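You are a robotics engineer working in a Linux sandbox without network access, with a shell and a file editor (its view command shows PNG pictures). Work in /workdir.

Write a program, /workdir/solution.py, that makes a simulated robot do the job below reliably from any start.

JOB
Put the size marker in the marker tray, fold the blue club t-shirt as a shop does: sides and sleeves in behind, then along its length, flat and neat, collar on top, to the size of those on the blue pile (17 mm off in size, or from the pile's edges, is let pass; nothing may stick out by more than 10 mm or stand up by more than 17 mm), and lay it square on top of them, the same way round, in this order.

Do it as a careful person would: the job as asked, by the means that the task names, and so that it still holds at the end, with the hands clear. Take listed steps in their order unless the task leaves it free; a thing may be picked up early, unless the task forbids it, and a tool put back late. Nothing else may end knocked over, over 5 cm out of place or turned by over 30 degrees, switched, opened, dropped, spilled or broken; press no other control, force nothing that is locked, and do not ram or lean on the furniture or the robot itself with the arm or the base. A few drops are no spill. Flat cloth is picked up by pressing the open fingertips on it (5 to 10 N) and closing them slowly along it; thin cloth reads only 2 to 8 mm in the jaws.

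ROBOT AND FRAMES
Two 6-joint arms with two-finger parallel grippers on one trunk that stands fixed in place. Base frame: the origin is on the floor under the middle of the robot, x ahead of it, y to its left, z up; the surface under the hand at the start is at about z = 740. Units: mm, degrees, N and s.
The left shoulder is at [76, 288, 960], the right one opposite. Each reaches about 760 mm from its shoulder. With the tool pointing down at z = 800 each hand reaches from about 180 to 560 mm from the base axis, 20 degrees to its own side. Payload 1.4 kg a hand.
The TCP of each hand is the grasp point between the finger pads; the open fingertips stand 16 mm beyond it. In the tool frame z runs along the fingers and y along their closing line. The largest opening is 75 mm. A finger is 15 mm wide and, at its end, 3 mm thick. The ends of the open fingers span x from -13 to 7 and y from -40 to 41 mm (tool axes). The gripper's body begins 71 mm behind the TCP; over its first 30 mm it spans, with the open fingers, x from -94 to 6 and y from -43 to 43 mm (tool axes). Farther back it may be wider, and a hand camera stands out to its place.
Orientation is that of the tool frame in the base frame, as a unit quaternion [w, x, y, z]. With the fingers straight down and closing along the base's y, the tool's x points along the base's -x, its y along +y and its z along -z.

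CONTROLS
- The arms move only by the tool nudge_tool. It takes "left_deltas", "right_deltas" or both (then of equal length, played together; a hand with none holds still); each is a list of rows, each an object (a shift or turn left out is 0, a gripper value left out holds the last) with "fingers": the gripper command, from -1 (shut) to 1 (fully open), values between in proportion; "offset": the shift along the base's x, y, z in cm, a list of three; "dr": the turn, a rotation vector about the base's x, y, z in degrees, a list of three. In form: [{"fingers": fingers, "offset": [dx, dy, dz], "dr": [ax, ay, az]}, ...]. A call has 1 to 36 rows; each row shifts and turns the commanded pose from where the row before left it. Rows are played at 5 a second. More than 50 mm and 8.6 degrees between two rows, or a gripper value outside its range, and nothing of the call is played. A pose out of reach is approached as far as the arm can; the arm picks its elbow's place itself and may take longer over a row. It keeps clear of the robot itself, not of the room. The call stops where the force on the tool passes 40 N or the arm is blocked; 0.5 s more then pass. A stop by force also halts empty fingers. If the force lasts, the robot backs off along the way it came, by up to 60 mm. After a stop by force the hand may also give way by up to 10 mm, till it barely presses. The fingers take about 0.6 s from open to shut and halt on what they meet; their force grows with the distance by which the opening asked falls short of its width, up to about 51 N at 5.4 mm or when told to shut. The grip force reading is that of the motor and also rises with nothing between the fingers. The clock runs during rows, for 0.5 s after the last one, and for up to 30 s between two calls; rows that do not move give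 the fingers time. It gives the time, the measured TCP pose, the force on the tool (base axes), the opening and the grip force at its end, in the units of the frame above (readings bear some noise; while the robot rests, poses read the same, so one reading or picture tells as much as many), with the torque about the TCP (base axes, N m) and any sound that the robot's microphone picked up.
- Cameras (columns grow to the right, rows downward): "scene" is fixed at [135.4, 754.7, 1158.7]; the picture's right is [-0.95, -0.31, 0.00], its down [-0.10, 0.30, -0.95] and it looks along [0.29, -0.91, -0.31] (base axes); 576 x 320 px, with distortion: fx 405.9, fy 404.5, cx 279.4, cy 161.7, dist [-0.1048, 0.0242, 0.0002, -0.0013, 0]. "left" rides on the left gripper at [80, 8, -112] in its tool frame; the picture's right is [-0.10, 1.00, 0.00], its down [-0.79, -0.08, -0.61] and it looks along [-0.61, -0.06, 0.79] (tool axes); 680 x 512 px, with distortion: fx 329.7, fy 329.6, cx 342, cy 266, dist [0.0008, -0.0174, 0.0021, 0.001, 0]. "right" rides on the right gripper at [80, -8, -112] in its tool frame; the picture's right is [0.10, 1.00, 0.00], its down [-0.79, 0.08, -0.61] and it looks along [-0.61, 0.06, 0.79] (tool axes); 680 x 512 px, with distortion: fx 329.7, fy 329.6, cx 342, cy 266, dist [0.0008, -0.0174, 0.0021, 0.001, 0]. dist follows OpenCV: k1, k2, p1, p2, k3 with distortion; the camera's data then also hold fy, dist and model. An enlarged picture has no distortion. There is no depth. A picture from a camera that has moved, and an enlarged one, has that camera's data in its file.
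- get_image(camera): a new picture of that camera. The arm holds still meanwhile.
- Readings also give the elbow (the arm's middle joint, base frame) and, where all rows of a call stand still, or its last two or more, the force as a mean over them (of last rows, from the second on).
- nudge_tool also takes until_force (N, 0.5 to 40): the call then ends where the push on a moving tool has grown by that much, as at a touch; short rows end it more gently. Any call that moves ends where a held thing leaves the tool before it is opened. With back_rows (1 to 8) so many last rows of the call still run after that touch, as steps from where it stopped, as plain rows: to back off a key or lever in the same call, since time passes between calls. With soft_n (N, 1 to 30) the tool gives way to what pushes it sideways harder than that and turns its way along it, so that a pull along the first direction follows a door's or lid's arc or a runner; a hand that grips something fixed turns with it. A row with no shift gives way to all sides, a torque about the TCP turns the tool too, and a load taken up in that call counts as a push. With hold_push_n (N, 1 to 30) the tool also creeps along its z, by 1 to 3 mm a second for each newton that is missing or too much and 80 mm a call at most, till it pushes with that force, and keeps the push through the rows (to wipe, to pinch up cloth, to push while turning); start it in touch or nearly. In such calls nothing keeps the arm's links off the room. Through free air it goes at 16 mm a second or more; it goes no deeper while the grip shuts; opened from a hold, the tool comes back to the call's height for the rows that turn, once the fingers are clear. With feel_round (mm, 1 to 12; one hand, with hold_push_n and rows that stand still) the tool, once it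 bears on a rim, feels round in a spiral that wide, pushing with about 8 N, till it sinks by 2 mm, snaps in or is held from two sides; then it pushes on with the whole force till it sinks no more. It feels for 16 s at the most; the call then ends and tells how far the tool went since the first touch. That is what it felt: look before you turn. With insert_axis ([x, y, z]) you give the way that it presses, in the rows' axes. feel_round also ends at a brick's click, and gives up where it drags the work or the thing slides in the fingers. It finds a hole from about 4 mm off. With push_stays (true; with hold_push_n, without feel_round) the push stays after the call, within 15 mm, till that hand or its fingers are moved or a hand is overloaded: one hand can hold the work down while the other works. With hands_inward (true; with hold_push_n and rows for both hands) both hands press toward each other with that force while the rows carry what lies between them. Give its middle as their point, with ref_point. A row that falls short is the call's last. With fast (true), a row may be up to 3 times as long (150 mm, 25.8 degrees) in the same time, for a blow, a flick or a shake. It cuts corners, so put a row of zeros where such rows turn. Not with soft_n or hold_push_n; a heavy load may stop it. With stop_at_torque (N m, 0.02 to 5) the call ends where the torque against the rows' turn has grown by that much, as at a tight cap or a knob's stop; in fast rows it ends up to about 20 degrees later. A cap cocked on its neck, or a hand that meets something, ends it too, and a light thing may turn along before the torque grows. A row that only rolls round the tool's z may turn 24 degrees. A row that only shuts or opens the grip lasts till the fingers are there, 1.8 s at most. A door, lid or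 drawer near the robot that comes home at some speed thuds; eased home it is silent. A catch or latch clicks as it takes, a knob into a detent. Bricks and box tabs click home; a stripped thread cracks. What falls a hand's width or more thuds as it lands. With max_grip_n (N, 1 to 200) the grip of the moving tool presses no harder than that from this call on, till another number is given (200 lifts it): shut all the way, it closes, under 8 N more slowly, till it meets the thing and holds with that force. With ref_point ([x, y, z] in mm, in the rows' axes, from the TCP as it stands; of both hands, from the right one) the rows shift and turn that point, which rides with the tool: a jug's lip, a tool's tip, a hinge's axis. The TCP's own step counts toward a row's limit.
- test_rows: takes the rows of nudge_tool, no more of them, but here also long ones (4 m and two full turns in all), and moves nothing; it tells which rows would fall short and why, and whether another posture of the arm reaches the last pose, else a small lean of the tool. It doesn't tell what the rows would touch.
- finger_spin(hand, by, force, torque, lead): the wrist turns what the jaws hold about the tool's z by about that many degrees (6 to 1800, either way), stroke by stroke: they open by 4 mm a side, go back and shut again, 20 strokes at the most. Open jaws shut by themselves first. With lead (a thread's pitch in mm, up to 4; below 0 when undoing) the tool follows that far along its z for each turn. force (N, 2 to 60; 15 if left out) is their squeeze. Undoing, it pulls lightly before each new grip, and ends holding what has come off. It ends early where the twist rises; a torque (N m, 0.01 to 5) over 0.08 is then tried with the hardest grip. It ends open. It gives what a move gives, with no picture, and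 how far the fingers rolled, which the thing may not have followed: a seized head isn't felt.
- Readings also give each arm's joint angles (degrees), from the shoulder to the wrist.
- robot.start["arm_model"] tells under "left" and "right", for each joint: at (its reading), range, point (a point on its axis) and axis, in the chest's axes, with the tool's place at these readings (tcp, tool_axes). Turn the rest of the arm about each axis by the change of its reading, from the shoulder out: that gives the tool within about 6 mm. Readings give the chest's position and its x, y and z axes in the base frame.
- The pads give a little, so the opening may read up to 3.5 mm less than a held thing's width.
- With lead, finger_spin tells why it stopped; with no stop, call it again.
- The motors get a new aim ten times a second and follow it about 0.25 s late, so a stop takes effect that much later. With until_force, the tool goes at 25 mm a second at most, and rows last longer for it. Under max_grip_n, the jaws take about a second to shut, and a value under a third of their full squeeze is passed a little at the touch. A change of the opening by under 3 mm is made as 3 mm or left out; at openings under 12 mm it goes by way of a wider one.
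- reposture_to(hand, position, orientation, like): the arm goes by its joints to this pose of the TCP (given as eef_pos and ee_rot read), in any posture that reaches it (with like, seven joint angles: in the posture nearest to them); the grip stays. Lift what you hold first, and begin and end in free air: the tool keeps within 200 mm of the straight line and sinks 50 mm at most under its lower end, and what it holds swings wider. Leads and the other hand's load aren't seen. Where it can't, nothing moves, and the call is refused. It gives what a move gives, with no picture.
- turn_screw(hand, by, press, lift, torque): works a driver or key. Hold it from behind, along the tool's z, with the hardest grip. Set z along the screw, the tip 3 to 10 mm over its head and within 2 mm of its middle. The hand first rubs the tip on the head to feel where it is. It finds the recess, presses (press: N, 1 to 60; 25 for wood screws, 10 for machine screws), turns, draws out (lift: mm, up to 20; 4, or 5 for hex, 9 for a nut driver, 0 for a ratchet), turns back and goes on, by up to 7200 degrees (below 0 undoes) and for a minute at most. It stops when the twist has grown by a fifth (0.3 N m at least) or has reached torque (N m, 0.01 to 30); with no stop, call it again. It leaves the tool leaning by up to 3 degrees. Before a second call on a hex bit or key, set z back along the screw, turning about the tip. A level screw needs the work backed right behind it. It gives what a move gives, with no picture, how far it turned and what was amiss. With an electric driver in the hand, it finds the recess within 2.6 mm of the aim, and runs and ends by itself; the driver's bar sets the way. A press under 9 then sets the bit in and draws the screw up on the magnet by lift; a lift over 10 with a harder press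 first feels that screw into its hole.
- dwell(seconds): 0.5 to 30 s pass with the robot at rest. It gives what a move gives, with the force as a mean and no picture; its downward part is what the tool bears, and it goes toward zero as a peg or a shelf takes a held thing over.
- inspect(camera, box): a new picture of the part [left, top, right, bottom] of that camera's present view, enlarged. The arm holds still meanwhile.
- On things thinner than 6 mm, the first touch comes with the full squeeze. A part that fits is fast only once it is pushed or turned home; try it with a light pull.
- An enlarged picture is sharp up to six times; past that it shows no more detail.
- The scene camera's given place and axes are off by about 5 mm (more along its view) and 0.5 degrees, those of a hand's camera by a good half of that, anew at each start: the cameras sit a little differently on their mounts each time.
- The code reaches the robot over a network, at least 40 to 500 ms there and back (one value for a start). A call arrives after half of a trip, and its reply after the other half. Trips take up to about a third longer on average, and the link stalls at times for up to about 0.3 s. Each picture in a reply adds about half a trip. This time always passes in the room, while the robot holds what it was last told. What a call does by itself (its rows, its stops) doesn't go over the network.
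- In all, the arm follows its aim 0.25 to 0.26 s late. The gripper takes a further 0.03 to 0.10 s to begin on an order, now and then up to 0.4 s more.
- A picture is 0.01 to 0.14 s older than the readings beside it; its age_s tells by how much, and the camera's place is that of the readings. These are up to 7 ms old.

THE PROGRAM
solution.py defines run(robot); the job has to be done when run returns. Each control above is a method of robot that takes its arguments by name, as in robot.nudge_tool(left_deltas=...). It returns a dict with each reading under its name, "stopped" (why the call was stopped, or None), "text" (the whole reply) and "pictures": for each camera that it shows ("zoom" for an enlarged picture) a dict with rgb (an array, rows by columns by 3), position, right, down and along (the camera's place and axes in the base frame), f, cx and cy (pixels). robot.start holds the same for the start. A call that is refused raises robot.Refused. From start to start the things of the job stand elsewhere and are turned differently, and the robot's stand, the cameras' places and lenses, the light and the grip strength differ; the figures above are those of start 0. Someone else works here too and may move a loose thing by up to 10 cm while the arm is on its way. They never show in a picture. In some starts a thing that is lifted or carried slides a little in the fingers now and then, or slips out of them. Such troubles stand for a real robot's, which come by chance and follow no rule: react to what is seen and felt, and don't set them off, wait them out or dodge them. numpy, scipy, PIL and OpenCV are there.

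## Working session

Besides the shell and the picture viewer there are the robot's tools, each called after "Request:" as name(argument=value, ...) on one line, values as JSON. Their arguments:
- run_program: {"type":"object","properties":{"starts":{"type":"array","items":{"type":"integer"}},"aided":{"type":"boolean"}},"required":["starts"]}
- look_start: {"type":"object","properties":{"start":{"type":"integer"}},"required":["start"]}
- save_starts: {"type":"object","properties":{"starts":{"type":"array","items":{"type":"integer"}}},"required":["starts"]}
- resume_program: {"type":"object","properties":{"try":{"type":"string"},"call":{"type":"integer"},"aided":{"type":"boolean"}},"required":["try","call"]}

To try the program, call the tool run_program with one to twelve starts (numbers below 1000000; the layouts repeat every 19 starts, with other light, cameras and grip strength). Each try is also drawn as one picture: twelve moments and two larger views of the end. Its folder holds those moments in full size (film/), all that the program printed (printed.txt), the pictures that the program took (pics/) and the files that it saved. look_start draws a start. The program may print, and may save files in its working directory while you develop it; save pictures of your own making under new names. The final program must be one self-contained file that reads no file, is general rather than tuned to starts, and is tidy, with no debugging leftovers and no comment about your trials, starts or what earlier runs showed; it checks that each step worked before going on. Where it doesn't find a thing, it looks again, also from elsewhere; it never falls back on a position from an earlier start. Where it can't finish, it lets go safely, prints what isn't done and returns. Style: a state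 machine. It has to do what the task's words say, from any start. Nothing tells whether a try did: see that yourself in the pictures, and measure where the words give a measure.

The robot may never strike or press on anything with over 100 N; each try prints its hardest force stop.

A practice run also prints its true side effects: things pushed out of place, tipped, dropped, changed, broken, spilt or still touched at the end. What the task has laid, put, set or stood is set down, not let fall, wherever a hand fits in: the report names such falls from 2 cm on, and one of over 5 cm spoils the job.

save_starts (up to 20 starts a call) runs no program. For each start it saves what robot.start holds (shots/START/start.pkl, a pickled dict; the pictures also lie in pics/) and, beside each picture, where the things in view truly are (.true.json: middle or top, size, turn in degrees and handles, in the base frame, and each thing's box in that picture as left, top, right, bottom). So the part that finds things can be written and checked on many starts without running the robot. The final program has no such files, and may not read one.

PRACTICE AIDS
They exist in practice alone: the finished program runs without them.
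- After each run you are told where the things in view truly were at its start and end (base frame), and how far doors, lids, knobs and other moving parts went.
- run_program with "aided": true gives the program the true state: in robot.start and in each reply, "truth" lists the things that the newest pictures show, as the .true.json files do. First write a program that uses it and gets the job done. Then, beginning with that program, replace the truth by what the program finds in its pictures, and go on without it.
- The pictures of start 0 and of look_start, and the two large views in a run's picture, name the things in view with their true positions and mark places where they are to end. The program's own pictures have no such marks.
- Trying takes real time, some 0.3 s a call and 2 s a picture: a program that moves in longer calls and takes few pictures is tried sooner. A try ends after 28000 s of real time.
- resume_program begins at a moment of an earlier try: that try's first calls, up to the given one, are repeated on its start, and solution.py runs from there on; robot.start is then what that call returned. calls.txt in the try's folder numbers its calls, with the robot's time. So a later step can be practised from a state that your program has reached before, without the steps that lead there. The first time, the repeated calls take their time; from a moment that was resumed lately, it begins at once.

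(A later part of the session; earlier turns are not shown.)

View /workdir/tmp/b.png

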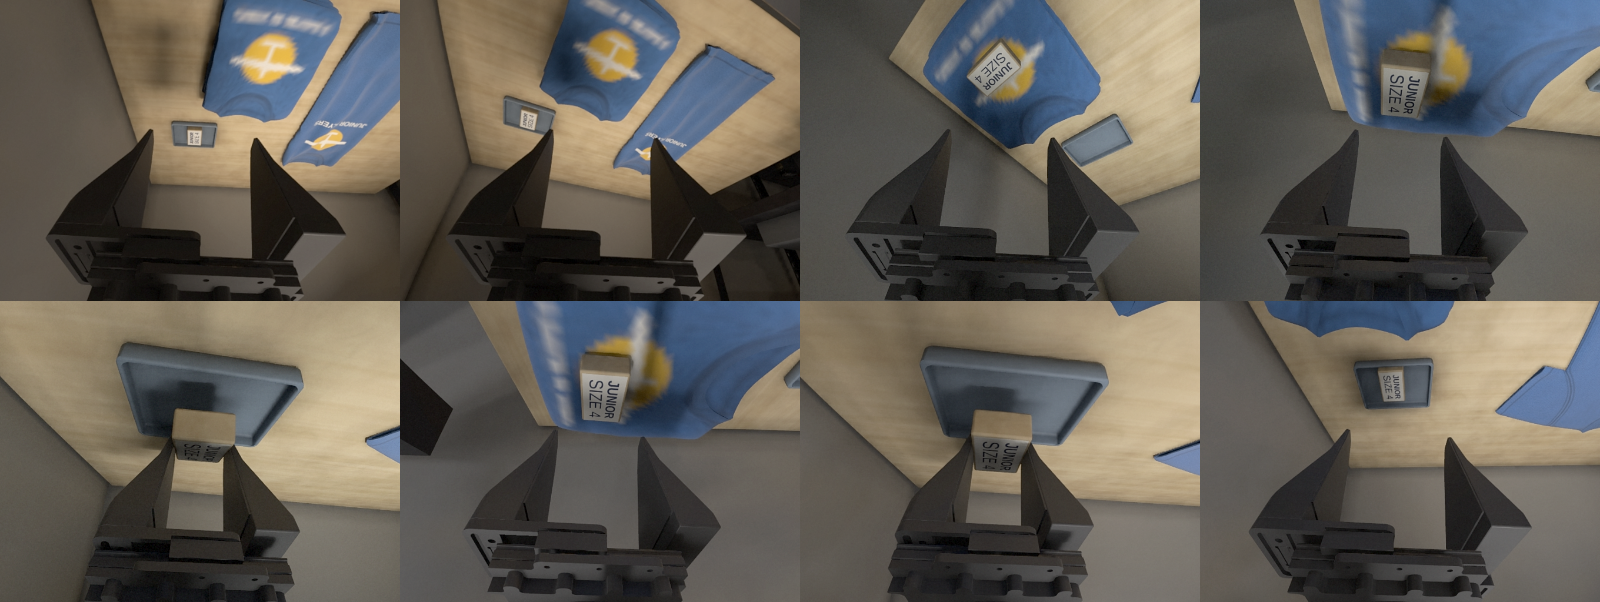

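```bash
cd /workdir && cat m1_base.py && cat m3_rig.py
```

```text
"""Puts the size marker in its tray, folds the club t-shirt as a shop does and lays it on the pile.

The flat shirt first serves as a measure by which both arms and their cameras are calibrated. Each side of it is
then pinched up along its fold line and laid down again, so that side and sleeve come to lie behind. The strip is
pinched across its middle and lifted till it hangs doubled, and is laid on the pile with the collar on top.
"""
from collections import Counter, namedtuple
from itertools import product

import cv2
import numpy as np
from scipy import optimize
from scipy.ndimage import map_coordinates
from scipy.spatial import cKDTree
from scipy.spatial.transform import Rotation

UP = np.array([0.0, 0.0, 1.0])
HANDS = ("left", "right")
SIDE = {"left": 1, "right": -1}
OPEN = 75.0

# Heights of the table, of flat cloth, of folded edges and of the pile.
TABLE_Z, CLOTH_Z, FOLDED_Z, PILE_Z = 740.0, 743.0, 749.0, 802.0

# Things as seen from above, in (away from the robot, to the left) from their middles.
Shape = namedtuple("Shape", "outline disc")  # disc: how far along the printed disc lies


def mirrored(*half):
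    return np.array(half + tuple((along, -across) for along, across in half[-2:0:-1]), float)


FLAT = Shape(mirrored((-226, 0), (-226, 166.5), (38, 166.6), (22.6, 203.7), (113.4, 260.9), (124.5, 252.9),
                      (157.2, 197.3), (181, 153.1), (203.4, 96.9), (214.9, 68.2), (227.3, 54.2), (216.1, 36.1),
                      (210.9, 0)), 83.8)
FOLDED = Shape(mirrored((-112, 0), (-110, 62), (-101, 82), (-80, 86), (0, 89.5), (60, 91), (84, 89.5), (92, 80),
                        (100, 58), (108, 48), (99, 28), (95, 0)), -28.0)
LABEL = mirrored((-18, 0), (-18, 29), (18, 29), (18, 0))
TRAY = mirrored((-46, 0), (-46, 60), (46, 60), (46, 0))
DISC_RADIUS, MARKER_HEIGHT, MARKER_WIDTH, TRAY_FLOOR_Z = 42.3, 20.0, 38.0, 744.0


class Trouble(Exception):
    """A step that could not be done."""


# ---------------------------------------------------------------- geometry

Pose = namedtuple("Pose", "tip axes")  # the point between the fingertips, and the tool's axes as columns
TIP = np.array([-2.0, 0.0, 16.0])      # that point in the tool frame


def cross(a, b):
    return np.array([a[1] * b[2] - a[2] * b[1], a[2] * b[0] - a[0] * b[2], a[0] * b[1] - a[1] * b[0]])


def turn(degrees):
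    return cv2.Rodrigues(np.radians(np.asarray(degrees, float)))[0]


def turn_between(first, second):
    return np.degrees(Rotation.from_matrix(second @ first.T).as_rotvec())


def toward(degrees):
    return np.array([np.cos(np.radians(degrees)), np.sin(np.radians(degrees)), 0.0])


def bearing(vector):
    return np.degrees(np.arctan2(vector[1], vector[0]))


def wrapped(degrees):
    return (degrees + 180) % 360 - 180


def tool_axes(facing, lean=0.0, heading=0.0):
    """Fingers down and closing across `facing`, then leant so that they point out toward `heading`."""
    return turn(lean * toward(heading - 90)) @ turn(facing * UP) @ np.diag([-1.0, 1.0, -1.0])


def lifted(pose, height):
    return Pose(pose.tip + height * UP, pose.axes)


def blend(first, second, share):
    return Pose(first.tip + share * (second.tip - first.tip),
                turn(share * turn_between(first.axes, second.axes)) @ first.axes)


class Frame(namedtuple("Frame", "x y yaw")):
    """A place and a heading on the table."""

    def at(self, along, across, z=CLOTH_Z):
        return np.array([self.x, self.y, z]) + along * toward(self.yaw) + across * toward(self.yaw + 90)

    def moved(self, along, across=0.0, yaw=0.0):
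        return Frame(*self.at(along, across)[:2], self.yaw + yaw)

    def local(self, points):
        return (np.asarray(points)[..., :2] - [self.x, self.y]) @ turn(self.yaw * UP)[:2, :2]

    def world(self, points):
        return np.asarray(points) @ turn(self.yaw * UP)[:2, :2].T + [self.x, self.y]


# ---------------------------------------------------------------- the arms

class Arm:
    """Kinematics of one arm, with a model of how its true pose differs from its readings."""

    UPPER, FORE, WRIST, HAND, OFFSET, ELBOW_BEND = 264.0, 252.24, 74.0, 166.3, 44.0, 13.76
    LIMITS = np.array([(-110, 110), (-88, 118), (5, 146), (-88, 88), (2, 178), (-118, 118)])
    SAG, PLAY = np.array([0.04, -0.02, 0.37, 0.65]), np.array([0.0, 0.0, 0.12, 0.15])
    PIVOT = np.array([400.0, 0.0, 800.0])
    # Errors: six joint zeros, shift and turn of the mount, shift and turn of the hand camera.
    USUAL = np.array([0, 0, 0, 0, 0, 0, 4, 0, 4, 0, -1.1, 0, 0, 0, 0, 0, 0, 0.0])
    SPREAD = np.array([0.4, 0.7, 1, 4, 2.5, 3, 12, 5, 5, 0.35, 0.5, 0.35, 2.8, 2, 4, 0.3, 0.3, 0.2])
    # Balls that cover the gripper and its camera: x, y, z in the tool frame, radius.
    BALLS = np.array([(80, 0, -112, 23), (40, 0, -125, 12), (-8, 28, -82, 20), (-8, -28, -82, 20),
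                      (-80, 28, -86, 18), (-80, -28, -86, 18), (-44, 28, -86, 18), (-44, -28, -86, 18),
                      (-80, 0, -86, 18), (-45, 0, -50, 22), (-18, 0, -25, 18), (-3, 0, 6, 10)], float)

    def __init__(self, base):
        self.base = np.array(base, float)
        self.errors = self.USUAL.copy()

    def chain(self, joints):
        """Shoulder, elbow, both wrist points, the arm plane's normal, the wrist's yaw axis and the tool's pose."""
        swing, shoulder, elbow, pitch, yaw, roll = np.radians(joints)
        out = np.array([np.cos(swing), np.sin(swing), 0.0])
        normal = cross(UP, out)
        upper, fore, link = (np.sin(a) * out + np.cos(a) * UP for a in (
            shoulder, shoulder + np.pi - elbow - np.radians(self.ELBOW_BEND), shoulder + np.pi - elbow + pitch))
        points = self.base + np.cumsum([20 * out, self.UPPER * upper, self.FORE * fore, self.WRIST * link], axis=0)
        pivot = cross(normal, link)
        z = np.sin(yaw) * link - np.cos(yaw) * normal
        x = np.cos(roll) * pivot + np.sin(roll) * cross(z, pivot)
        axes = np.array([x, cross(z, x), z]).T
        return points, normal, pivot, Pose(points[3] + self.HAND * z + self.OFFSET * x + axes @ TIP, axes)

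    def joints(self, pose):
        """Joint angles for a pose as read, and the degrees to spare at the tightest joint."""
        x, _, z = pose.axes.T
        wrist = pose.tip - pose.axes @ TIP - self.HAND * z - self.OFFSET * x - self.base
        swing = np.arctan2(wrist[1], wrist[0])
        out = np.array([np.cos(swing), np.sin(swing), 0.0])
        normal = cross(UP, out)
        dip = np.arctan2(-z[2], z @ out)
        link = np.cos(dip) * out - np.sin(dip) * UP
        radius, height = (wrist - self.WRIST * link) @ out - 20, wrist[2] - self.WRIST * link[2]
        wanted = np.hypot(radius, height)
        span = np.clip(wanted, 30, self.UPPER + self.FORE - 0.01)
        elbow = np.degrees(np.arccos((self.UPPER ** 2 + self.FORE ** 2 - span ** 2) / (2 * self.UPPER * self.FORE)))
        shoulder = np.degrees(np.arctan2(radius, height)
                              - np.arccos((self.UPPER ** 2 + span ** 2 - self.FORE ** 2) / (2 * self.UPPER * span)))
        elbow -= self.ELBOW_BEND
        pivot = cross(normal, link)
        joints = np.array([np.degrees(swing), shoulder, elbow, np.degrees(dip) - shoulder + elbow - 90,
                           90 + np.degrees(np.arcsin(np.clip(z @ normal, -1, 1))),
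                           np.degrees(np.arctan2(cross(pivot, x) @ z, pivot @ x))])
        return joints, self.spare(joints) - abs(wanted - span)

    def spare(self, joints):
        return np.minimum(joints - self.LIMITS[:, 0], self.LIMITS[:, 1] - joints).min()

    def droop(self, joints):
        """Degrees by which the joints give under the arm's own weight."""
        points, normal, pivot, pose = self.chain(joints)
        centres = np.vstack([(points[:3] + points[1:]) / 2, points[3] + 50 * pose.axes[:, 2]])
        weights = np.array([1.4, 1.0, 0.47, 1.2]) * 9.81e-3
        torques = np.array([cross(weights[i:] @ (centres[i:] - points[i]), -UP) @ axis
                            for i, axis in enumerate((normal, -normal, normal, -pivot))])
        return np.r_[0, self.SAG * torques + self.PLAY * np.tanh(torques / 0.1), 0]

    def placed(self, bent_joints, errors):
        pose, mount = self.chain(bent_joints + errors[:6])[3], turn(errors[9:12])
        return Pose(mount @ (pose.tip - self.PIVOT) + self.PIVOT + errors[6:9], mount @ pose.axes)

    def true_pose(self, reading):
        joints = self.joints(reading)[0]
        return self.placed(joints + self.droop(joints), self.errors)

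    def solve(self, pose):
        """Joint readings at which the tool truly has this pose, and the degrees to spare."""
        back = turn(-self.errors[9:12])
        joints, spare = self.joints(Pose(back @ (pose.tip - self.PIVOT - self.errors[6:9]) + self.PIVOT,
                                         back @ pose.axes))
        joints = joints - self.errors[:6] - self.droop(joints)
        return joints, min(spare, self.spare(joints))

    def reading_for(self, pose):
        return self.chain(self.solve(pose)[0])[3]

    def wound_up(self, pose):
        """The pose with each wrist joint a little farther on."""
        joints = self.solve(pose)[0] + [0, 0, 0, 6, 6, 6]
        return self.placed(joints + self.droop(joints), self.errors)

    def balls(self, pose):
        """Balls (x, y, z, radius) that cover the whole arm."""
        joints = self.joints(pose)[0]
        (shoulder, elbow, knuckle, wrist), _, pivot, _ = self.chain(joints)
        slope = np.radians(joints[1] - joints[2] + 90)
        crank = elbow + 60 * (np.sin(slope) * toward(joints[0]) + np.cos(slope) * UP)
        links = [(shoulder, elbow, 42, 7), (elbow, crank, 50, 2), (crank, knuckle, 38, 7), (knuckle, wrist, 48, 2),
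                 (wrist + 45 * pivot, wrist + 70 * pivot, 42, 2), (wrist, wrist + 70 * pose.axes[:, 2], 34, 3)]
        hand = np.c_[pose.tip + (self.BALLS[:, :3] - TIP) @ pose.axes.T, self.BALLS[:, 3]]
        return np.vstack([np.c_[np.linspace(a, b, n), np.full(n, radius)] for a, b, radius, n in links] + [hand])

    def reaching(self, tip, facing, least=0.0, heading=None, spare=6.0):
        """The most upright pose with the fingertips at `tip` that the arm can take."""
        heading = bearing(tip - self.base) if heading is None else heading
        poses = (Pose(np.array(tip, float), tool_axes(facing, lean, heading)) for lean in np.arange(least, 91, 2.0))
        best = (-np.inf, None)
        for pose in poses:
            margin = self.solve(pose)[1]
            if margin >= spare:
                return pose
            best = max(best, (margin, pose), key=lambda item: item[0])
        return best[1]



# ---------------------------------------------------------------- the robot

STILL = {"offset": [0, 0, 0]}
CAMERA = np.array([80.0, 0.0, -112.0]) - TIP  # a hand's camera from its fingertips, in tool axes
STAND = np.array([170.0, 440.0, 850.0])       # front, side and top of the shelf that carries the arms


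def fingers(opening):
    return {"fingers": float(np.clip(2 * opening / OPEN - 1, -1, 1))}


def raised(poses, height):
    return {hand: lifted(pose, height) for hand, pose in poses.items()}


def gap_between(first, second):
    distances = np.linalg.norm(first[:, None, :3] - second[None, :, :3], axis=2)
    return (distances - first[:, None, 3] - second[None, :, 3]).min()


def gap_to_corner(outside, radii):
    return (np.linalg.norm(np.maximum(outside, 0), axis=1) + np.minimum(outside.max(axis=1), 0) - radii).min()


class Rig:
    """Moves the hands to true poses and takes pictures with true camera poses. A stop maps hands to poses."""

    def __init__(self, robot):
        self.robot, self.state = robot, robot.start
        self.arms = {hand: Arm((60, 300 * SIDE[hand], 960)) for hand in HANDS}
        self.table = Table(STAND[0], np.inf, -STAND[1], STAND[1])
        self.trail = []  # the stops through which what the hands hold has come

    # Readings

    def reading(self, hand):
        w, x, y, z = self.state[hand + "_ee_rot"]
        axes = Rotation.from_quat([x, y, z, w]).as_matrix()
        return Pose(np.array(self.state[hand + "_eef_pos"], float) + axes @ TIP, axes)

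    def pose(self, hand):
        return self.arms[hand].true_pose(self.reading(hand))

    def poses(self, hands=HANDS):
        return {hand: self.pose(hand) for hand in hands}

    def lag(self, stop):
        return max(np.linalg.norm(pose.tip - self.pose(hand).tip) for hand, pose in stop.items())

    def opening(self, hand):
        return self.state[hand + "_gripper_width"]

    # Keeping clear

    def faults(self, stop, spare=6.0):
        """By how much a stop crowds the joints' limits, the stand, the wall, the rack and the other arm."""
        balls = {hand: self.arms[hand].balls(pose) for hand, pose in stop.items()}
        faults = [(13 - gap_between(*balls.values())) / 3] if len(stop) == 2 else []
        for hand, pose in stop.items():
            x, y, z, radius = balls[hand].T
            faults += [spare - self.arms[hand].solve(pose)[1],
                       (20 - gap_to_corner((np.c_[x, np.abs(y), z] - STAND)[7:], radius[7:])) / 3,
                       (self.table.right + 11 - (y - radius).min()) / 3,
                       (10 - gap_to_corner(np.c_[self.table.near + 145 - x, self.table.left - y], radius)) / 3]
        return np.maximum(faults, 0)

    def eased(self, stop, give=(12, 12, 12), yaw=0.0, fixed=None, after=None):
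        """The stop with the hands turned as little as it takes, and as little from the stop that it comes after.

        `give` is their freedom to turn about the axes of a frame with that yaw.
        """
        scale = turn(yaw * UP) * give

        def turned(change):
            return {hand: Pose(pose.tip, turn(scale @ part) @ pose.axes)
                    for (hand, pose), part in zip(stop.items(), change.reshape(-1, 3))}

        def residuals(change):
            return np.r_[change, (change - start) * (after is not None), 2 * self.faults({**(fixed or {}), **turned(change)})]

        start = np.concatenate([np.linalg.solve(scale, turn_between(stop[hand].axes, (after or stop)[hand].axes))
                                for hand in stop])
        if not residuals(start).any():
            return stop
        return turned(optimize.least_squares(residuals, start, max_nfev=30, xtol=1e-3, ftol=1e-3).x)

    # Moving

    def play(self, rows, **options):
        """Plays rows for one or both hands; tells whether they all ran."""
        for first in range(0, len(next(iter(rows.values()))), 36):
            self.state = self.robot.nudge_tool(
                **{hand + "_deltas": rows[hand][first:first + 36] for hand in rows}, **options)
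            if self.state["stopped"]:
                return False
        return True

    def rows_through(self, stops, step):
        rows = {hand: [] for hand in stops[0]}
        at, read = self.poses(rows), {hand: self.reading(hand) for hand in rows}
        for stop in stops:
            count = int(max(max(np.linalg.norm(stop[hand].tip - at[hand].tip) / step,
                                np.linalg.norm(turn_between(at[hand].axes, stop[hand].axes)) / 7) for hand in rows)) + 1
            for hand in rows:
                for share in np.arange(1, count + 1) / count:
                    then = self.arms[hand].reading_for(blend(at[hand], stop[hand], share))
                    shift = (then.tip - then.axes @ TIP) - (read[hand].tip - read[hand].axes @ TIP)
                    twist = turn_between(read[hand].axes, then.axes)
                    cut = min(1.0, 49 / (np.linalg.norm(shift) + 1e-9), 8.5 / (np.linalg.norm(twist) + 1e-9))
                    rows[hand].append({"offset": list(cut * shift / 10), "dr": list(cut * twist)})
                    read[hand] = blend(read[hand], then, cut)
            at = stop
        return rows

    def move(self, stops, step=35.0, opening=None):
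        rows = self.rows_through(stops, step)
        if opening is not None:
            for hand in rows:
                rows[hand][0].update(fingers(opening))
        if not self.play(rows):
            raise Trouble("a move was stopped: " + self.state["stopped"])

    def way_to(self, stop):
        """Stops through free air to a stop: up first, then across, with the hands turned clear on the way."""
        at, idle = self.poses(stop), self.poses([hand for hand in HANDS if hand not in stop])
        longest = max(np.linalg.norm(stop[hand].tip - at[hand].tip) for hand in stop)
        if longest < 60:
            return [stop]
        first, last = ({hand: lifted(pose, max(0, 880 - pose.tip[2])) for hand, pose in end.items()} for end in (at, stop))
        between = [{hand: blend(first[hand], last[hand], share) for hand in stop}
                   for share in np.linspace(0, 1, int(longest / 110) + 2)]
        return [self.eased(each, fixed=idle) for each in between] + [stop]

    def travel(self, stop, opening=OPEN):
        self.move(self.way_to(stop), opening=opening)

    def park(self, *hands):
        self.travel(self.eased({hand: self.arms[hand].reaching(
            np.array([185, min(300 * SIDE[hand], self.table.left - 100), 930]), 0) for hand in hands}))

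    def lower(self, stop, short=3.0):
        """Comes down on a stop from above; the last, slow part makes up for how the arms trailed."""
        self.move([self.eased(raised(stop, 24))])
        if self.lag(raised(stop, 24)) > 25:
            raise Trouble("a hand didn't get where it should")
        self.move([raised(stop, short)], step=12)

    def set_fingers(self, hands, opening, **options):
        self.play({hand: [fingers(opening)] * 2 for hand in hands}, **options)

    def press(self, rows, push):
        """Builds up a push on the table and keeps it through the rows."""
        return self.play({hand: [STILL] * 7 + rows[hand] for hand in rows}, hold_push_n=push, insert_axis=[0, 0, -1])

    def drag(self, stops, push, step, within=np.inf):
        """Draws along what the open fingers press on, and makes up for their lag till it is within so much."""
        for _ in range(4):
            rows = self.rows_through(stops, step)
            if not self.press({hand: rows[hand] + [STILL] for hand in rows}, push):
                raise Trouble("sliding was stopped: " + self.state["stopped"])
            stops = [{hand: lifted(pose, self.pose(hand).tip[2] - pose.tip[2]) for hand, pose in stops[-1].items()}]
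            if self.lag(stops[0]) < within:
                break
        self.move([raised(self.poses(rows), 45)], step=25)

    def pinch(self, hands, opening, push, step=6):
        openings = np.linspace(opening, 0, round(opening / step) + 1)[1:]
        if not self.press({hand: [fingers(each) for each in openings] for hand in hands}, push):
            self.set_fingers(hands, 0)

    def carry(self, stops, step, least):
        """Moves what the hands hold through the stops; it is lost when a grip reads less than `least`."""
        hands, jolts = list(stops[0]), 0
        self.trail = self.trail or [self.poses(hands)]
        for _ in range(3):
            done = self.play(self.rows_through(stops, step))
            passed = len(stops) if done else 1 + int(np.argmin([self.lag(stop) for stop in stops]))
            self.trail += stops[:passed]
            if min(self.opening(hand) for hand in hands) < least:
                raise Trouble("what the fingers held has slipped out")
            if done:
                return
            jolts += "left the tool" not in self.state["stopped"]
            if jolts > 1:
                break
            stops = stops[passed:] or stops[-1:]
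        raise Trouble("carrying was stopped: " + self.state["stopped"])

    def release(self, hands, opening):
        self.trail = []
        self.set_fingers(hands, opening, max_grip_n=200)

    def let_go(self):
        """Takes what the hands hold back the way it came, opens them and lifts them clear."""
        if self.trail:
            self.play(self.rows_through(self.trail[::-1], 18))
        self.release(HANDS, 60)
        for hand, (tip, axes) in self.poses().items():
            if tip[2] < 875:
                self.play(self.rows_through([{hand: Pose(np.array([max(tip[0], 310), tip[1], 880]), axes)}], 20))

    # Looking

    def look(self, hand):
        picture = self.robot.get_image(camera=hand)["pictures"][hand]
        reading, arm = self.reading(hand), self.arms[hand]
        view = View(picture, [reading.tip + (hull - TIP) @ reading.axes.T for hull in gripper_hulls(self.opening(hand))])
        joints = arm.joints(reading)[0]
        view.hand, view.joints = hand, joints + arm.droop(joints)
        view.mount = reading.axes.T @ (view.centre - reading.tip), reading.axes.T @ view.axes
        view.centre, view.axes = self.camera(view, arm.errors)
        return view

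    def look_from(self, stop, opening=OPEN):
        """Pictures from a stop, which the wrists always reach from the same side because of their play."""
        self.move(self.way_to({hand: self.arms[hand].wound_up(pose) for hand, pose in stop.items()}) + [stop],
                  opening=opening)
        self.state = self.robot.dwell(seconds=1.0)
        return [self.look(hand) for hand in stop]

    def viewpoint(self, hand, target, height, off=14.0, facing=None):
        """A pose from which the hand's camera looks down on a target that lies `off` degrees ahead of the fingers."""
        def pose_for(spin, lean, drop):
            way = (bearing(target - self.arms[hand].base) if facing is None else facing) + spin
            axes = tool_axes(way, lean, way)
            up = height - drop + (axes @ CAMERA)[2] - target[2]
            return Pose(target + up * (UP - np.tan(np.radians(off + lean)) * toward(way)) - axes @ CAMERA, axes)

        best = (np.inf, None)
        for choice in sorted(product((0, 25, -25, 50, -50), range(-24, 41, 8), (0, 40)),
                             key=lambda c: abs(c[0]) / 12 + abs(c[1]) / 8 + c[2] / 20):
            pose = pose_for(*choice)
            best = min(best, (self.faults({hand: pose}, spare=12).sum(), pose), key=lambda item: item[0])
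            if best[0] == 0:
                break
        return best[1]

    def camera(self, view, errors):
        pose = self.arms[view.hand].placed(view.joints, errors)
        return pose.tip + pose.axes @ (view.mount[0] + errors[12:15]), pose.axes @ turn(errors[15:18]) @ view.mount[1]

    def calibrate(self, sightings, frame):
        """Fits both arms' errors and the flat shirt's place to (view, fix) pairs; gives the place and the misfits."""
        usual, spread = np.tile(Arm.USUAL, 2), np.tile(Arm.SPREAD, 2)

        def residuals(x):
            place, errors = Frame(*x[:3]), dict(zip(HANDS, x[3:].reshape(2, -1)))
            back, groups = turn(-place.yaw * UP), []
            for view, fix in sightings:
                centre, axes = self.camera(view, errors[view.hand])
                twist = np.degrees(cv2.Rodrigues(fix.axes @ (back @ axes).T)[0].ravel())
                groups.append(fix.weights @ np.r_[fix.centre - np.r_[place.local(centre), centre[2]], 5 * twist])
            return np.array(groups), (x[3:] - usual) / spread

        x, misfits = least_squares(residuals, np.r_[frame, self.arms["left"].errors, self.arms["right"].errors])
        for hand, errors in zip(HANDS, x[3:].reshape(2, -1)):
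            self.arms[hand].errors = errors
        return Frame(*x[:3]), misfits
```

```bash
cd /workdir && cat m4_job.py
```

```text
# ---------------------------------------------------------------- the job

# Looks at the flat shirt for the left hand, mirrored for the right one:
# mm short of its middle, mm aside, height, degrees of spin, least lean and sideways tilt.
SURVEY = [(100, 60, 1000, 0, 6, 25), (0, 75, 880, 80, 0, 0), (150, -60, 875, 20, 16, 25), (100, 0, 875, -60, 0, 25),
          (150, 75, 875, -60, 16, -25), (0, 0, 930, 0, 0, -25)]

# Folding the sides: the first fold's distance from the middle, that between both folds, and where along a fold
# the hands pinch.
FIRST_FOLD, BETWEEN_FOLDS = 93.0, 163.0
SIDE_PINCHES = {"left": 186.0, "right": -214.0}

# Folding along the length: where along the strip the hands pinch, how far from its middle, and their lean outward.
# Rolled farther outward than that, they keep the side folds shut while the strip hangs.
HALFWAY, PINCH_ACROSS, ROLL = -21.0, 60.0, 20.0
PINCH_OPENING, PINCH_PUSH, INSETS = 64, 9, {'left': 21, 'right': 26}
LEANS = {"left": 43.0, "right": 5.0}
HOLD_GIVE = (4, 30, 6)  # degrees that the hands may roll, pitch and yaw out of each other's and the wall's way
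# The way that lays the doubled strip on the pile: mm along the pile, height and the share of the roll.
LAYING = [(128, 1025, 1), (128, 1000, 1), (70, 985, 1), (5, 945, 0.7), (-55, 882, 0.2), (-85, 840, 0), (-96, 822, 0)]

# Grip readings: nothing held, both layers of the shirt, and the shirt with a folded side.
EMPTY, TWO_LAYERS, FOUR_LAYERS = 1.3, 2.5, 4.7


def distance(first, second):
    return np.hypot(first[0] - second[0], first[1] - second[1])


class Job:
    """The state machine: each state does a step, checks it and returns the next state."""

    def __init__(self, robot):
        self.robot, self.rig = robot, Rig(robot)
        self.views = []  # pictures that show the table
        self.shirt = self.pile = self.pile_home = self.tray = None
        self.to_do = ["put the size marker in its tray", "fold the shirt", "lay it on the pile"]
        self.visits = Counter()

    def run(self):
        state = self.survey
        while state is not None:
            self.visits[state] += 1
            if self.visits[state] > 5:
                print("Giving up at the step", state.__name__)
                break
            try:
                state = state()
            except (Trouble, self.robot.Refused) as trouble:
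                print(f"{state.__name__}: {trouble}")
                self.rig.let_go()
        print("Not done: " + "; ".join(self.to_do) if self.to_do else "Done.")

    # Finding things

    def survey(self):
        """Looks at the flat shirt from many sides, which calibrates the arms and shows the table."""
        rig = self.rig
        if self.visits[self.survey] > 1:
            rig.travel(self.overview((450, 150 * (self.visits[self.survey] - 3))))
        views = [rig.look(hand) for hand in HANDS]
        frame, score = match_shirt(views + [View(self.robot.get_image(camera="scene")["pictures"]["scene"])])
        if score < 0.4:
            raise Trouble("the shirt isn't in sight")
        rig.table = rig.table._replace(left=frame.y + 300)
        rough, sightings = [(view, fix) for view in views if (fix := sight(view, frame))], []
        self.views = []
        for hand, other in (HANDS, HANDS[::-1]):
            rig.park(other)
            for look in SURVEY:
                if rough + sightings:
                    frame, _ = rig.calibrate(rough + sightings, frame)
                self.views += rig.look_from({hand: self.survey_pose(hand, frame.at(0, 0), *look)})
                if fix := sight(self.views[-1], frame):
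                    sightings.append((self.views[-1], fix))
        if min(sum(view.hand == hand for view, _ in sightings) for hand in HANDS) < 3:
            raise Trouble("too few pictures show the shirt lying flat")
        frame, misfits = rig.calibrate(sightings, frame)
        if np.median(misfits) > 4:
            raise Trouble("the pictures of the shirt don't agree")
        for view in self.views:
            view.centre, view.axes = rig.camera(view, rig.arms[view.hand].errors)
        self.shirt, rig.table = Shirt(frame, []), find_table(self.views, frame)
        return self.find_pile_and_tray

    def survey_pose(self, hand, middle, short, aside, height, spin, lean, tilt):
        arm, side = self.rig.arms[hand], SIDE[hand]
        way = bearing(middle - arm.base)
        radius = np.clip(distance(middle, arm.base) - short, 330, 440)
        tip = arm.base * [1, 1, 0] + radius * toward(way) + side * aside * toward(way + 90) + height * UP
        return Pose(tip, turn(side * tilt * toward(way)) @ arm.reaching(tip, way + side * spin, lean, spare=14).axes)

    def look_down(self, spot, z, height):
        return self.rig.look_from({"right": self.rig.viewpoint("right", np.array([spot[0], spot[1], z]), height)})[0]

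    def seek(self, name, finder, spots, z, height):
        """Looks at one spot after the other, and again at what is found till it lies still in mid-picture."""
        for spot in spots:
            for _ in range(3):
                view = self.look_down(spot, z, height)
                place = finder(view, spot)
                if place is None:
                    break
                if distance(place, spot) < 40:
                    return place, view
                spot = place
        raise Trouble(f"the {name} isn't in sight")

    def spots_round(self, place):
        """A place, and then others all over the table's right half."""
        table = self.rig.table
        return [place] + [(table.near + ahead, table.right + aside) for aside in (190, 380) for ahead in (170, 380)]

    def measure_pile(self, guess):
        self.pile, view = self.seek("pile", find_pile, self.spots_round(guess), PILE_Z, 1020)
        return view

    def find_pile_and_tray(self):
        rig = self.rig
        rig.park("left")
        self.views.append(self.measure_pile((rig.table.near + 170, rig.table.right + 190)))
        rig.table = find_table(self.views, self.shirt.frame)
        self.tray, _ = self.seek("tray", find_tray, self.spots_round(self.pile.at(220, 0)), TRAY_FLOOR_Z, 930)
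        return self.move_marker

    def overview(self, middle):
        return {hand: self.rig.viewpoint(hand, np.array([middle[0], middle[1] + 70 * side, CLOTH_Z]), 1020, 19, -22 * side)
                for hand, side in SIDE.items()}

    def measure_shirt(self, guess):
        """Fits the shirt and its folds to what both hands see from above."""
        edges = [shirt_edges(view, guess) for view in self.rig.look_from(self.overview(guess.frame))]
        joint, _ = fit_edges(tuple(np.vstack(parts) for parts in zip(*edges)), FLAT, guess, fold_doubt=(3, 10))
        fits, misses = zip(*(fit_edges(each, FLAT, joint) for each in edges))
        misses = np.concatenate(misses)
        if (misses < 4).sum() < 0.4 * (misses < 25).sum() + 100:
            raise Trouble("the shirt doesn't lie as it should")
        self.shirt = Shirt(Frame(*np.mean([fit.frame for fit in fits], 0)), np.mean([fit.folds for fit in fits], 0))

    # The marker

    def find_marker(self, view, around):
        """The marker with the height of what it lies on: the pile, the tray or the table."""
        for base_z in (PILE_Z, TRAY_FLOOR_Z):
            place = find_marker(view, around, base_z)
            if place is not None and (np.abs(self.pile.local(place.at(0, 0))) < (125, 105)).all() == (base_z == PILE_Z):
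                return Marker(*place, base_z)
        return None

    def move_marker(self):
        rig = self.rig
        marker, _ = self.seek("size marker", self.find_marker, self.spots_round(self.pile.at(-30, 0)), PILE_Z, 950)
        view = rig.look_from(rig.eased(raised(self.marker_grasp(marker), 55)), 64)[0]
        seen = find_marker(view, marker, marker.base_z, reach=14)
        if seen is None or abs(wrapped(2 * (seen.yaw - marker.yaw))) > 36:
            raise Trouble("the size marker is no longer where it was")
        grasp = self.marker_grasp(marker._replace(x=seen.x, y=seen.y))
        rig.lower(grasp, 0)
        rig.set_fingers(["right"], 0, max_grip_n=25)
        if abs(rig.opening("right") - MARKER_WIDTH) > 5:
            raise Trouble("the size marker isn't between the fingers")
        lean = np.degrees(np.arcsin(-grasp["right"].axes[2, 0]))
        rig.carry(self.low_way(grasp, self.tray_pose(lean)), 25, MARKER_WIDTH - 10)
        self.tray = find_tray(rig.look("right"), self.tray) or self.tray
        for height, step in ((16, 20), (0, 10)):
            rig.carry([rig.eased(raised(self.tray_pose(lean), height))], step, MARKER_WIDTH - 10)
        rig.release(["right"], 56)
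        rig.move([rig.eased(raised(self.tray_pose(lean), 80))], step=20)
        return self.check_marker

    def marker_grasp(self, marker):
        tip = np.array([marker.x, marker.y, marker.base_z + 7])
        grasps = [{"right": Pose(tip, tool_axes(marker.yaw + quarter, 26, marker.yaw + quarter))} for quarter in (-90, 90)]
        return self.rig.eased(min(grasps, key=lambda grasp: self.rig.faults(grasp).sum()))

    def low_way(self, first, last):
        """Stops that take the marker just clear over the pile and the tray's rim, so that it can't fall far."""
        stops = [first]
        for share in np.linspace(0, 1, 13):
            tip = blend(first["right"], last["right"], share).tip
            beyond = (np.abs(self.pile.local(tip)) - (112, 98)).max()
            tip[2] = PILE_Z + np.interp(beyond, (0, 34, 55, 70), (26, 12, -14, -26))
            axes = blend(first["right"], last["right"], min(1, 1.6 * share)).axes
            stops.append(self.rig.eased({"right": Pose(tip, axes)}))
        return stops[1:]

    def tray_pose(self, lean):
        facing = (self.tray.yaw + 90) % 180 - 90
        return {"right": Pose(self.tray.at(0, 0, TRAY_FLOOR_Z + 8), tool_axes(facing, lean, facing))}

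    def check_marker(self):
        self.tray, view = self.seek("tray", find_tray, self.spots_round(self.tray), TRAY_FLOOR_Z, 930)
        marker = find_marker(view, self.tray, TRAY_FLOOR_Z)
        if marker is None or (np.abs(self.tray.local(marker.at(0, 0))) > (22, 38)).any():
            return self.move_marker
        self.to_do.pop(0)
        return self.turn_shirt

    # Sliding and pinching cloth

    def slide(self, frames, spots, z, stretch):
        """Presses both hands on the shirt at their spots (along, across, facing) and slides it through the frames."""
        rig = self.rig
        apart = np.subtract(spots["left"], spots["right"])[:2]
        apart = apart / np.linalg.norm(apart) * stretch / 2

        def pose(hand, frame, share):
            tip, facing = frame.at(*(spots[hand][:2] + SIDE[hand] * share * apart), z), frame.yaw + spots[hand][2]
            backward = abs(wrapped(facing - bearing(tip - rig.arms[hand].base))) > 90
            return rig.arms[hand].reaching(tip, facing, heading=facing + 180 * backward, spare=10)

        way = [frames[0]] + [Frame(*frame) for ends in zip(frames, frames[1:]) for frame in np.linspace(*ends, 5)[1:]]
        stops = [rig.eased({hand: pose(hand, frame, index / (len(way) - 1)) for hand in HANDS})
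                 for index, frame in enumerate(way)]
        rig.travel(rig.eased(raised(stops[0], 70)), 40)
        rig.lower(stops[0], 1)
        rig.drag(stops[1:], 4, 12)

    def corrected(self, stop, views):
        """The stop with each hand shifted by how the cloth near it lies in its own picture."""
        result = {}
        for view in views:
            pose = stop[view.hand]
            points, normals = shirt_edges(view, self.shirt)
            near = np.linalg.norm(points - pose.tip[:2], axis=1) < 130
            shift = np.zeros(3)
            if near.sum() > 50:
                seen, _ = fit_edges((points[near], normals[near]), FLAT, self.shirt, (10, 10, 0.3), (0.01, 0.01))
                shift[:2] = seen.frame.world(self.shirt.frame.local(pose.tip)) - pose.tip[:2]
            result[view.hand] = Pose(pose.tip + shift * (np.linalg.norm(shift) < 20), pose.axes)
        return result

    def pinch_up(self, stop, opening, push, enough, short=3, outward=0):
        """Pinches the cloth with both hands, and harder with a hand that has got too few layers."""
        rig, hands = self.rig, HANDS
        for extra in (0, 2, 4):
            rig.lower({hand: stop[hand] for hand in hands}, short)
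            rig.pinch(hands, opening, push + extra)
            hands = [hand for hand in HANDS if rig.opening(hand) < enough]
            if not hands or extra == 4:
                break
            rig.press({hand: [fingers(opening)] * 2 for hand in hands}, push)
            rig.move([raised({hand: stop[hand] for hand in hands}, 60)], step=20)
            stop = {hand: Pose(pose.tip + SIDE[hand] * outward, pose.axes) for hand, pose in stop.items()}
        if min(rig.opening(hand) for hand in HANDS) < EMPTY:
            raise Trouble("the fingers got no cloth")
        return rig.pose("left").tip, rig.pose("right").tip

    # Folding the sides

    def turn_shirt(self):
        """Slides the shirt round till it lies across the table, where both hands can fold its sides."""
        table = self.rig.table
        goal = Frame(max(450, table.near + 275), min(max(self.pile.y + 390, self.tray.y + 355, 40), table.left - 310), 90)
        self.rig.park("right")
        self.measure_shirt(self.shirt)
        if abs(wrapped(self.shirt.frame.yaw - 87)) < 10 and distance(self.shirt.frame, goal) < 50:
            return self.fold_side
        self.slide([self.shirt.frame, goal], {"left": (150, 100, -40), "right": (-170, -110, -20)}, CLOTH_Z, 8)
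        self.shirt = Shirt(goal._replace(yaw=85), [])
        return self.turn_shirt

    def along_fold(self, line, span, z):
        """Both hands on a line, closing across it and leant as far as it takes to reach."""
        def pose(hand):
            poses = [Pose(line.at(SIDE[hand] * span / 2, 0, z), tool_axes(line.yaw - 90 - 90 * SIDE[hand], lean, line.yaw - 90))
                     for lean in range(0, 60, 3)]
            return next((pose for pose in poses if self.rig.arms[hand].solve(pose)[1] > 6), poses[-1])

        return {hand: pose(hand) for hand in HANDS}

    def fold_side(self):
        """Lifts the shirt by a fold line till side and sleeve hang, and lays it down again over them."""
        rig, (frame, folds) = self.rig, self.shirt
        if len(folds) == 0:
            side, width, height = 1, FIRST_FOLD, 185
            short = frame.at(0, width)[0] - max(295, rig.table.near + 70)
        else:
            side, width, height, short = -1, np.clip(BETWEEN_FOLDS - folds[0][1], 73, 79), 168, 0
        line = frame.moved(np.mean(list(SIDE_PINCHES.values())), side * width)
        stop = self.along_fold(line, SIDE_PINCHES["left"] - SIDE_PINCHES["right"], CLOTH_Z)
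        rig.travel(rig.eased(raised(stop, 70)), 36)
        left, right = self.pinch_up(self.corrected(stop, [rig.look(hand) for hand in HANDS]), 36, 7, TWO_LAYERS)
        line, span = Frame(*(left + right)[:2] / 2, bearing(left - right)), np.linalg.norm(left - right)

        def at(inward, up, pull):
            return self.along_fold(line.moved(0, -side * inward), span + pull, CLOTH_Z + up)

        rig.carry([at(10, 25, 8), at(70, 85, 8), at(height - 5, height, 8)], 22, EMPTY)
        rig.carry([at(height - 35, height - 20, 8), at(70 - 0.5 * short, 85, 8), at(20 - 0.8 * short, 30, 4),
                   at(8 - short, 10, 0)], 18, EMPTY)
        rig.release(HANDS, 22)
        self.shirt = Shirt(frame.moved(0, side * (short + 10)), list(folds) + [(side * 90, width)])
        rig.move([at(-3 - short, 30, 0), at(-8 - short, 80, 0)], step=15)
        return self.check_side

    def check_side(self):
        self.measure_shirt(self.shirt)
        return self.fold_side if len(self.shirt.folds) == 1 else self.turn_strip

    def turn_strip(self):
        """Slides the strip round till it points the same way as the pile."""
        frame, table = self.shirt.frame, self.rig.table
        goal = Frame(max(470, table.near + 255), min(20, table.left - 330), 2)
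        self.slide([frame, Frame((frame.x + goal.x) / 2 + 20, frame.y - 10, 30), goal],
                   {"left": (130, 35, -40), "right": (-110, -35, -20)}, 746, 5)
        self.shirt = Shirt(goal._replace(yaw=6), self.shirt.folds)
        return self.make_room

    # Folding along the length, onto the pile

    def holding(self, frame, across, z, roll=0.0):
        """Both hands on the strip's fold, which runs across a frame."""
        return {hand: Pose(frame.at(0, side * across, z),
                           tool_axes(frame.yaw - 90 * side, LEANS[hand] + roll, frame.yaw - 90 * side))
                for hand, side in SIDE.items()}

    def holding_through(self, places, across):
        """Close stops through places (frame, height, share of the roll), at which the hands hold the fold."""
        places = np.array([(*frame, z, share * ROLL) for frame, z, share in places])
        stop, stops = self.rig.poses(), []
        for first, second in zip(places, places[1:]):
            for *frame, z, roll in np.linspace(first, second, int(np.linalg.norm(second - first) / 45) + 2)[1:]:
                stop = self.rig.eased(self.holding(Frame(*frame), across, z, roll), HOLD_GIVE, frame[2], after=stop)
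                stops.append(stop)
        return stops

    def crowding(self, pile):
        """How far the hands have to turn from how they should hold the shirt over a pile; 1 is as far as does no harm."""
        worst = 0
        for (along, z, share), most in ((LAYING[0], (10, 45, 20)), (LAYING[-1], (4, 90, 20))):
            wanted = self.holding(pile.moved(along), PINCH_ACROSS + 3, z, share * ROLL)
            eased = self.rig.eased(wanted, HOLD_GIVE, pile.yaw)
            turns = np.array([turn_between(wanted[hand].axes, eased[hand].axes) for hand in HANDS]) @ turn(pile.yaw * UP)
            worst = max(worst, (np.abs(turns) / most).max())
        return worst

    def make_room(self):
        """Draws the pile aside where the wall or the left arm's reach leave the hands no room."""
        rig = self.rig
        rig.park("left")
        self.measure_pile(self.pile)
        self.pile_home = self.pile_home or self.pile
        pile = self.pile
        x = pile.x + max(0, STAND[0] + 40 - min(pile.at(LAYING[-1][0], side * PINCH_ACROSS)[0] for side in (1, -1)))
        y = min(pile.y + np.arange(0, 260, 10), key=lambda y: max(1, self.crowding(Frame(x, y, pile.yaw))) + y / 400)
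        shift = np.array([x - pile.x, y - pile.y, 0])
        if np.linalg.norm(shift) < 11:
            return self.lay_on_pile

        def on_pile(shift):
            return {"right": rig.arms["right"].reaching(pile.at(0, 0, PILE_Z + 3) + shift, 0, heading=0)}

        rig.travel(raised(on_pile(0), 70), 60)
        rig.lower(on_pile(0), 1)
        rig.drag([on_pile(shift)], 17, 8, within=7)
        self.pile = Frame(x, y, pile.yaw)
        return self.make_room

    def lay_on_pile(self):
        """Lifts the strip by its middle till it hangs doubled, and lays it on the pile with the collar on top."""
        rig, pile = self.rig, self.pile
        self.measure_shirt(self.shirt)
        line, half_width = between_folds(self.shirt, HALFWAY)
        stop = self.holding(line.moved(0, (INSETS["right"] - INSETS["left"]) / 2), max(half_width - sum(INSETS.values()) / 2, 58), 750)
        rig.travel(rig.eased(raised(stop, 70)), PINCH_OPENING)
        left, right = self.pinch_up(stop, PINCH_OPENING, PINCH_PUSH, FOUR_LAYERS, -7, 3 * toward(line.yaw + 90))
        aside = line.local((left + right) / 2)[1]
        line, pile = Frame(*(left + right)[:2] / 2, line.yaw), pile.moved(0, aside)
        across = np.linalg.norm(left - right) / 2 + 6
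        lifting = [(line, 745, 0), (line, 772, 0), (line.moved(10), 880, 0.8), (line.moved(10), LAYING[0][1], 1)]
        laying = [(pile.moved(along), z, share) for along, z, share in LAYING]
        for places, step in ((lifting, 26), ([lifting[-1], laying[0]], 26), (laying[:-2], 18), (laying[-3:], 14)):
            rig.carry(self.holding_through(places, across), step, EMPTY)
        rig.release(HANDS, 26)
        self.to_do.clear()
        leaving = [laying[-1], (pile.moved(-101), 852, 0), (pile.moved(-95), 915, 0)]
        rig.play(rig.rows_through(self.holding_through(leaving, across + 3), 18))
        return self.return_pile

    def return_pile(self):
        """Pushes the pile back with the flat of the open fingers."""
        rig = self.rig
        rig.park("left")
        if distance(self.pile, self.pile_home) < 35:
            return self.inspect
        self.pile_home = self.pile._replace(y=self.pile_home.y)

        def beside(pile, gap, z):
            return {"right": Pose(pile.at(0, 95 + gap, z), tool_axes(pile.yaw + 93))}

        rig.travel(beside(self.pile, 35, 880))
        rig.move([beside(self.pile, 35, 775)])
        rig.move([beside(self.pile, 35, 750)], step=12)
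        rig.move([beside(self.pile, 8, 750), beside(self.pile_home, -4, 750)], step=6)
        rig.move([beside(self.pile_home, 30, 755), beside(self.pile_home, 30, 880)], step=20)
        self.pile = self.pile_home
        return self.inspect

    def inspect(self):
        self.look_down(self.pile.at(-45, 0), PILE_Z + 25, 1060)
        self.rig.park("right")
        return None


def run(robot):
    Job(robot).run()
```

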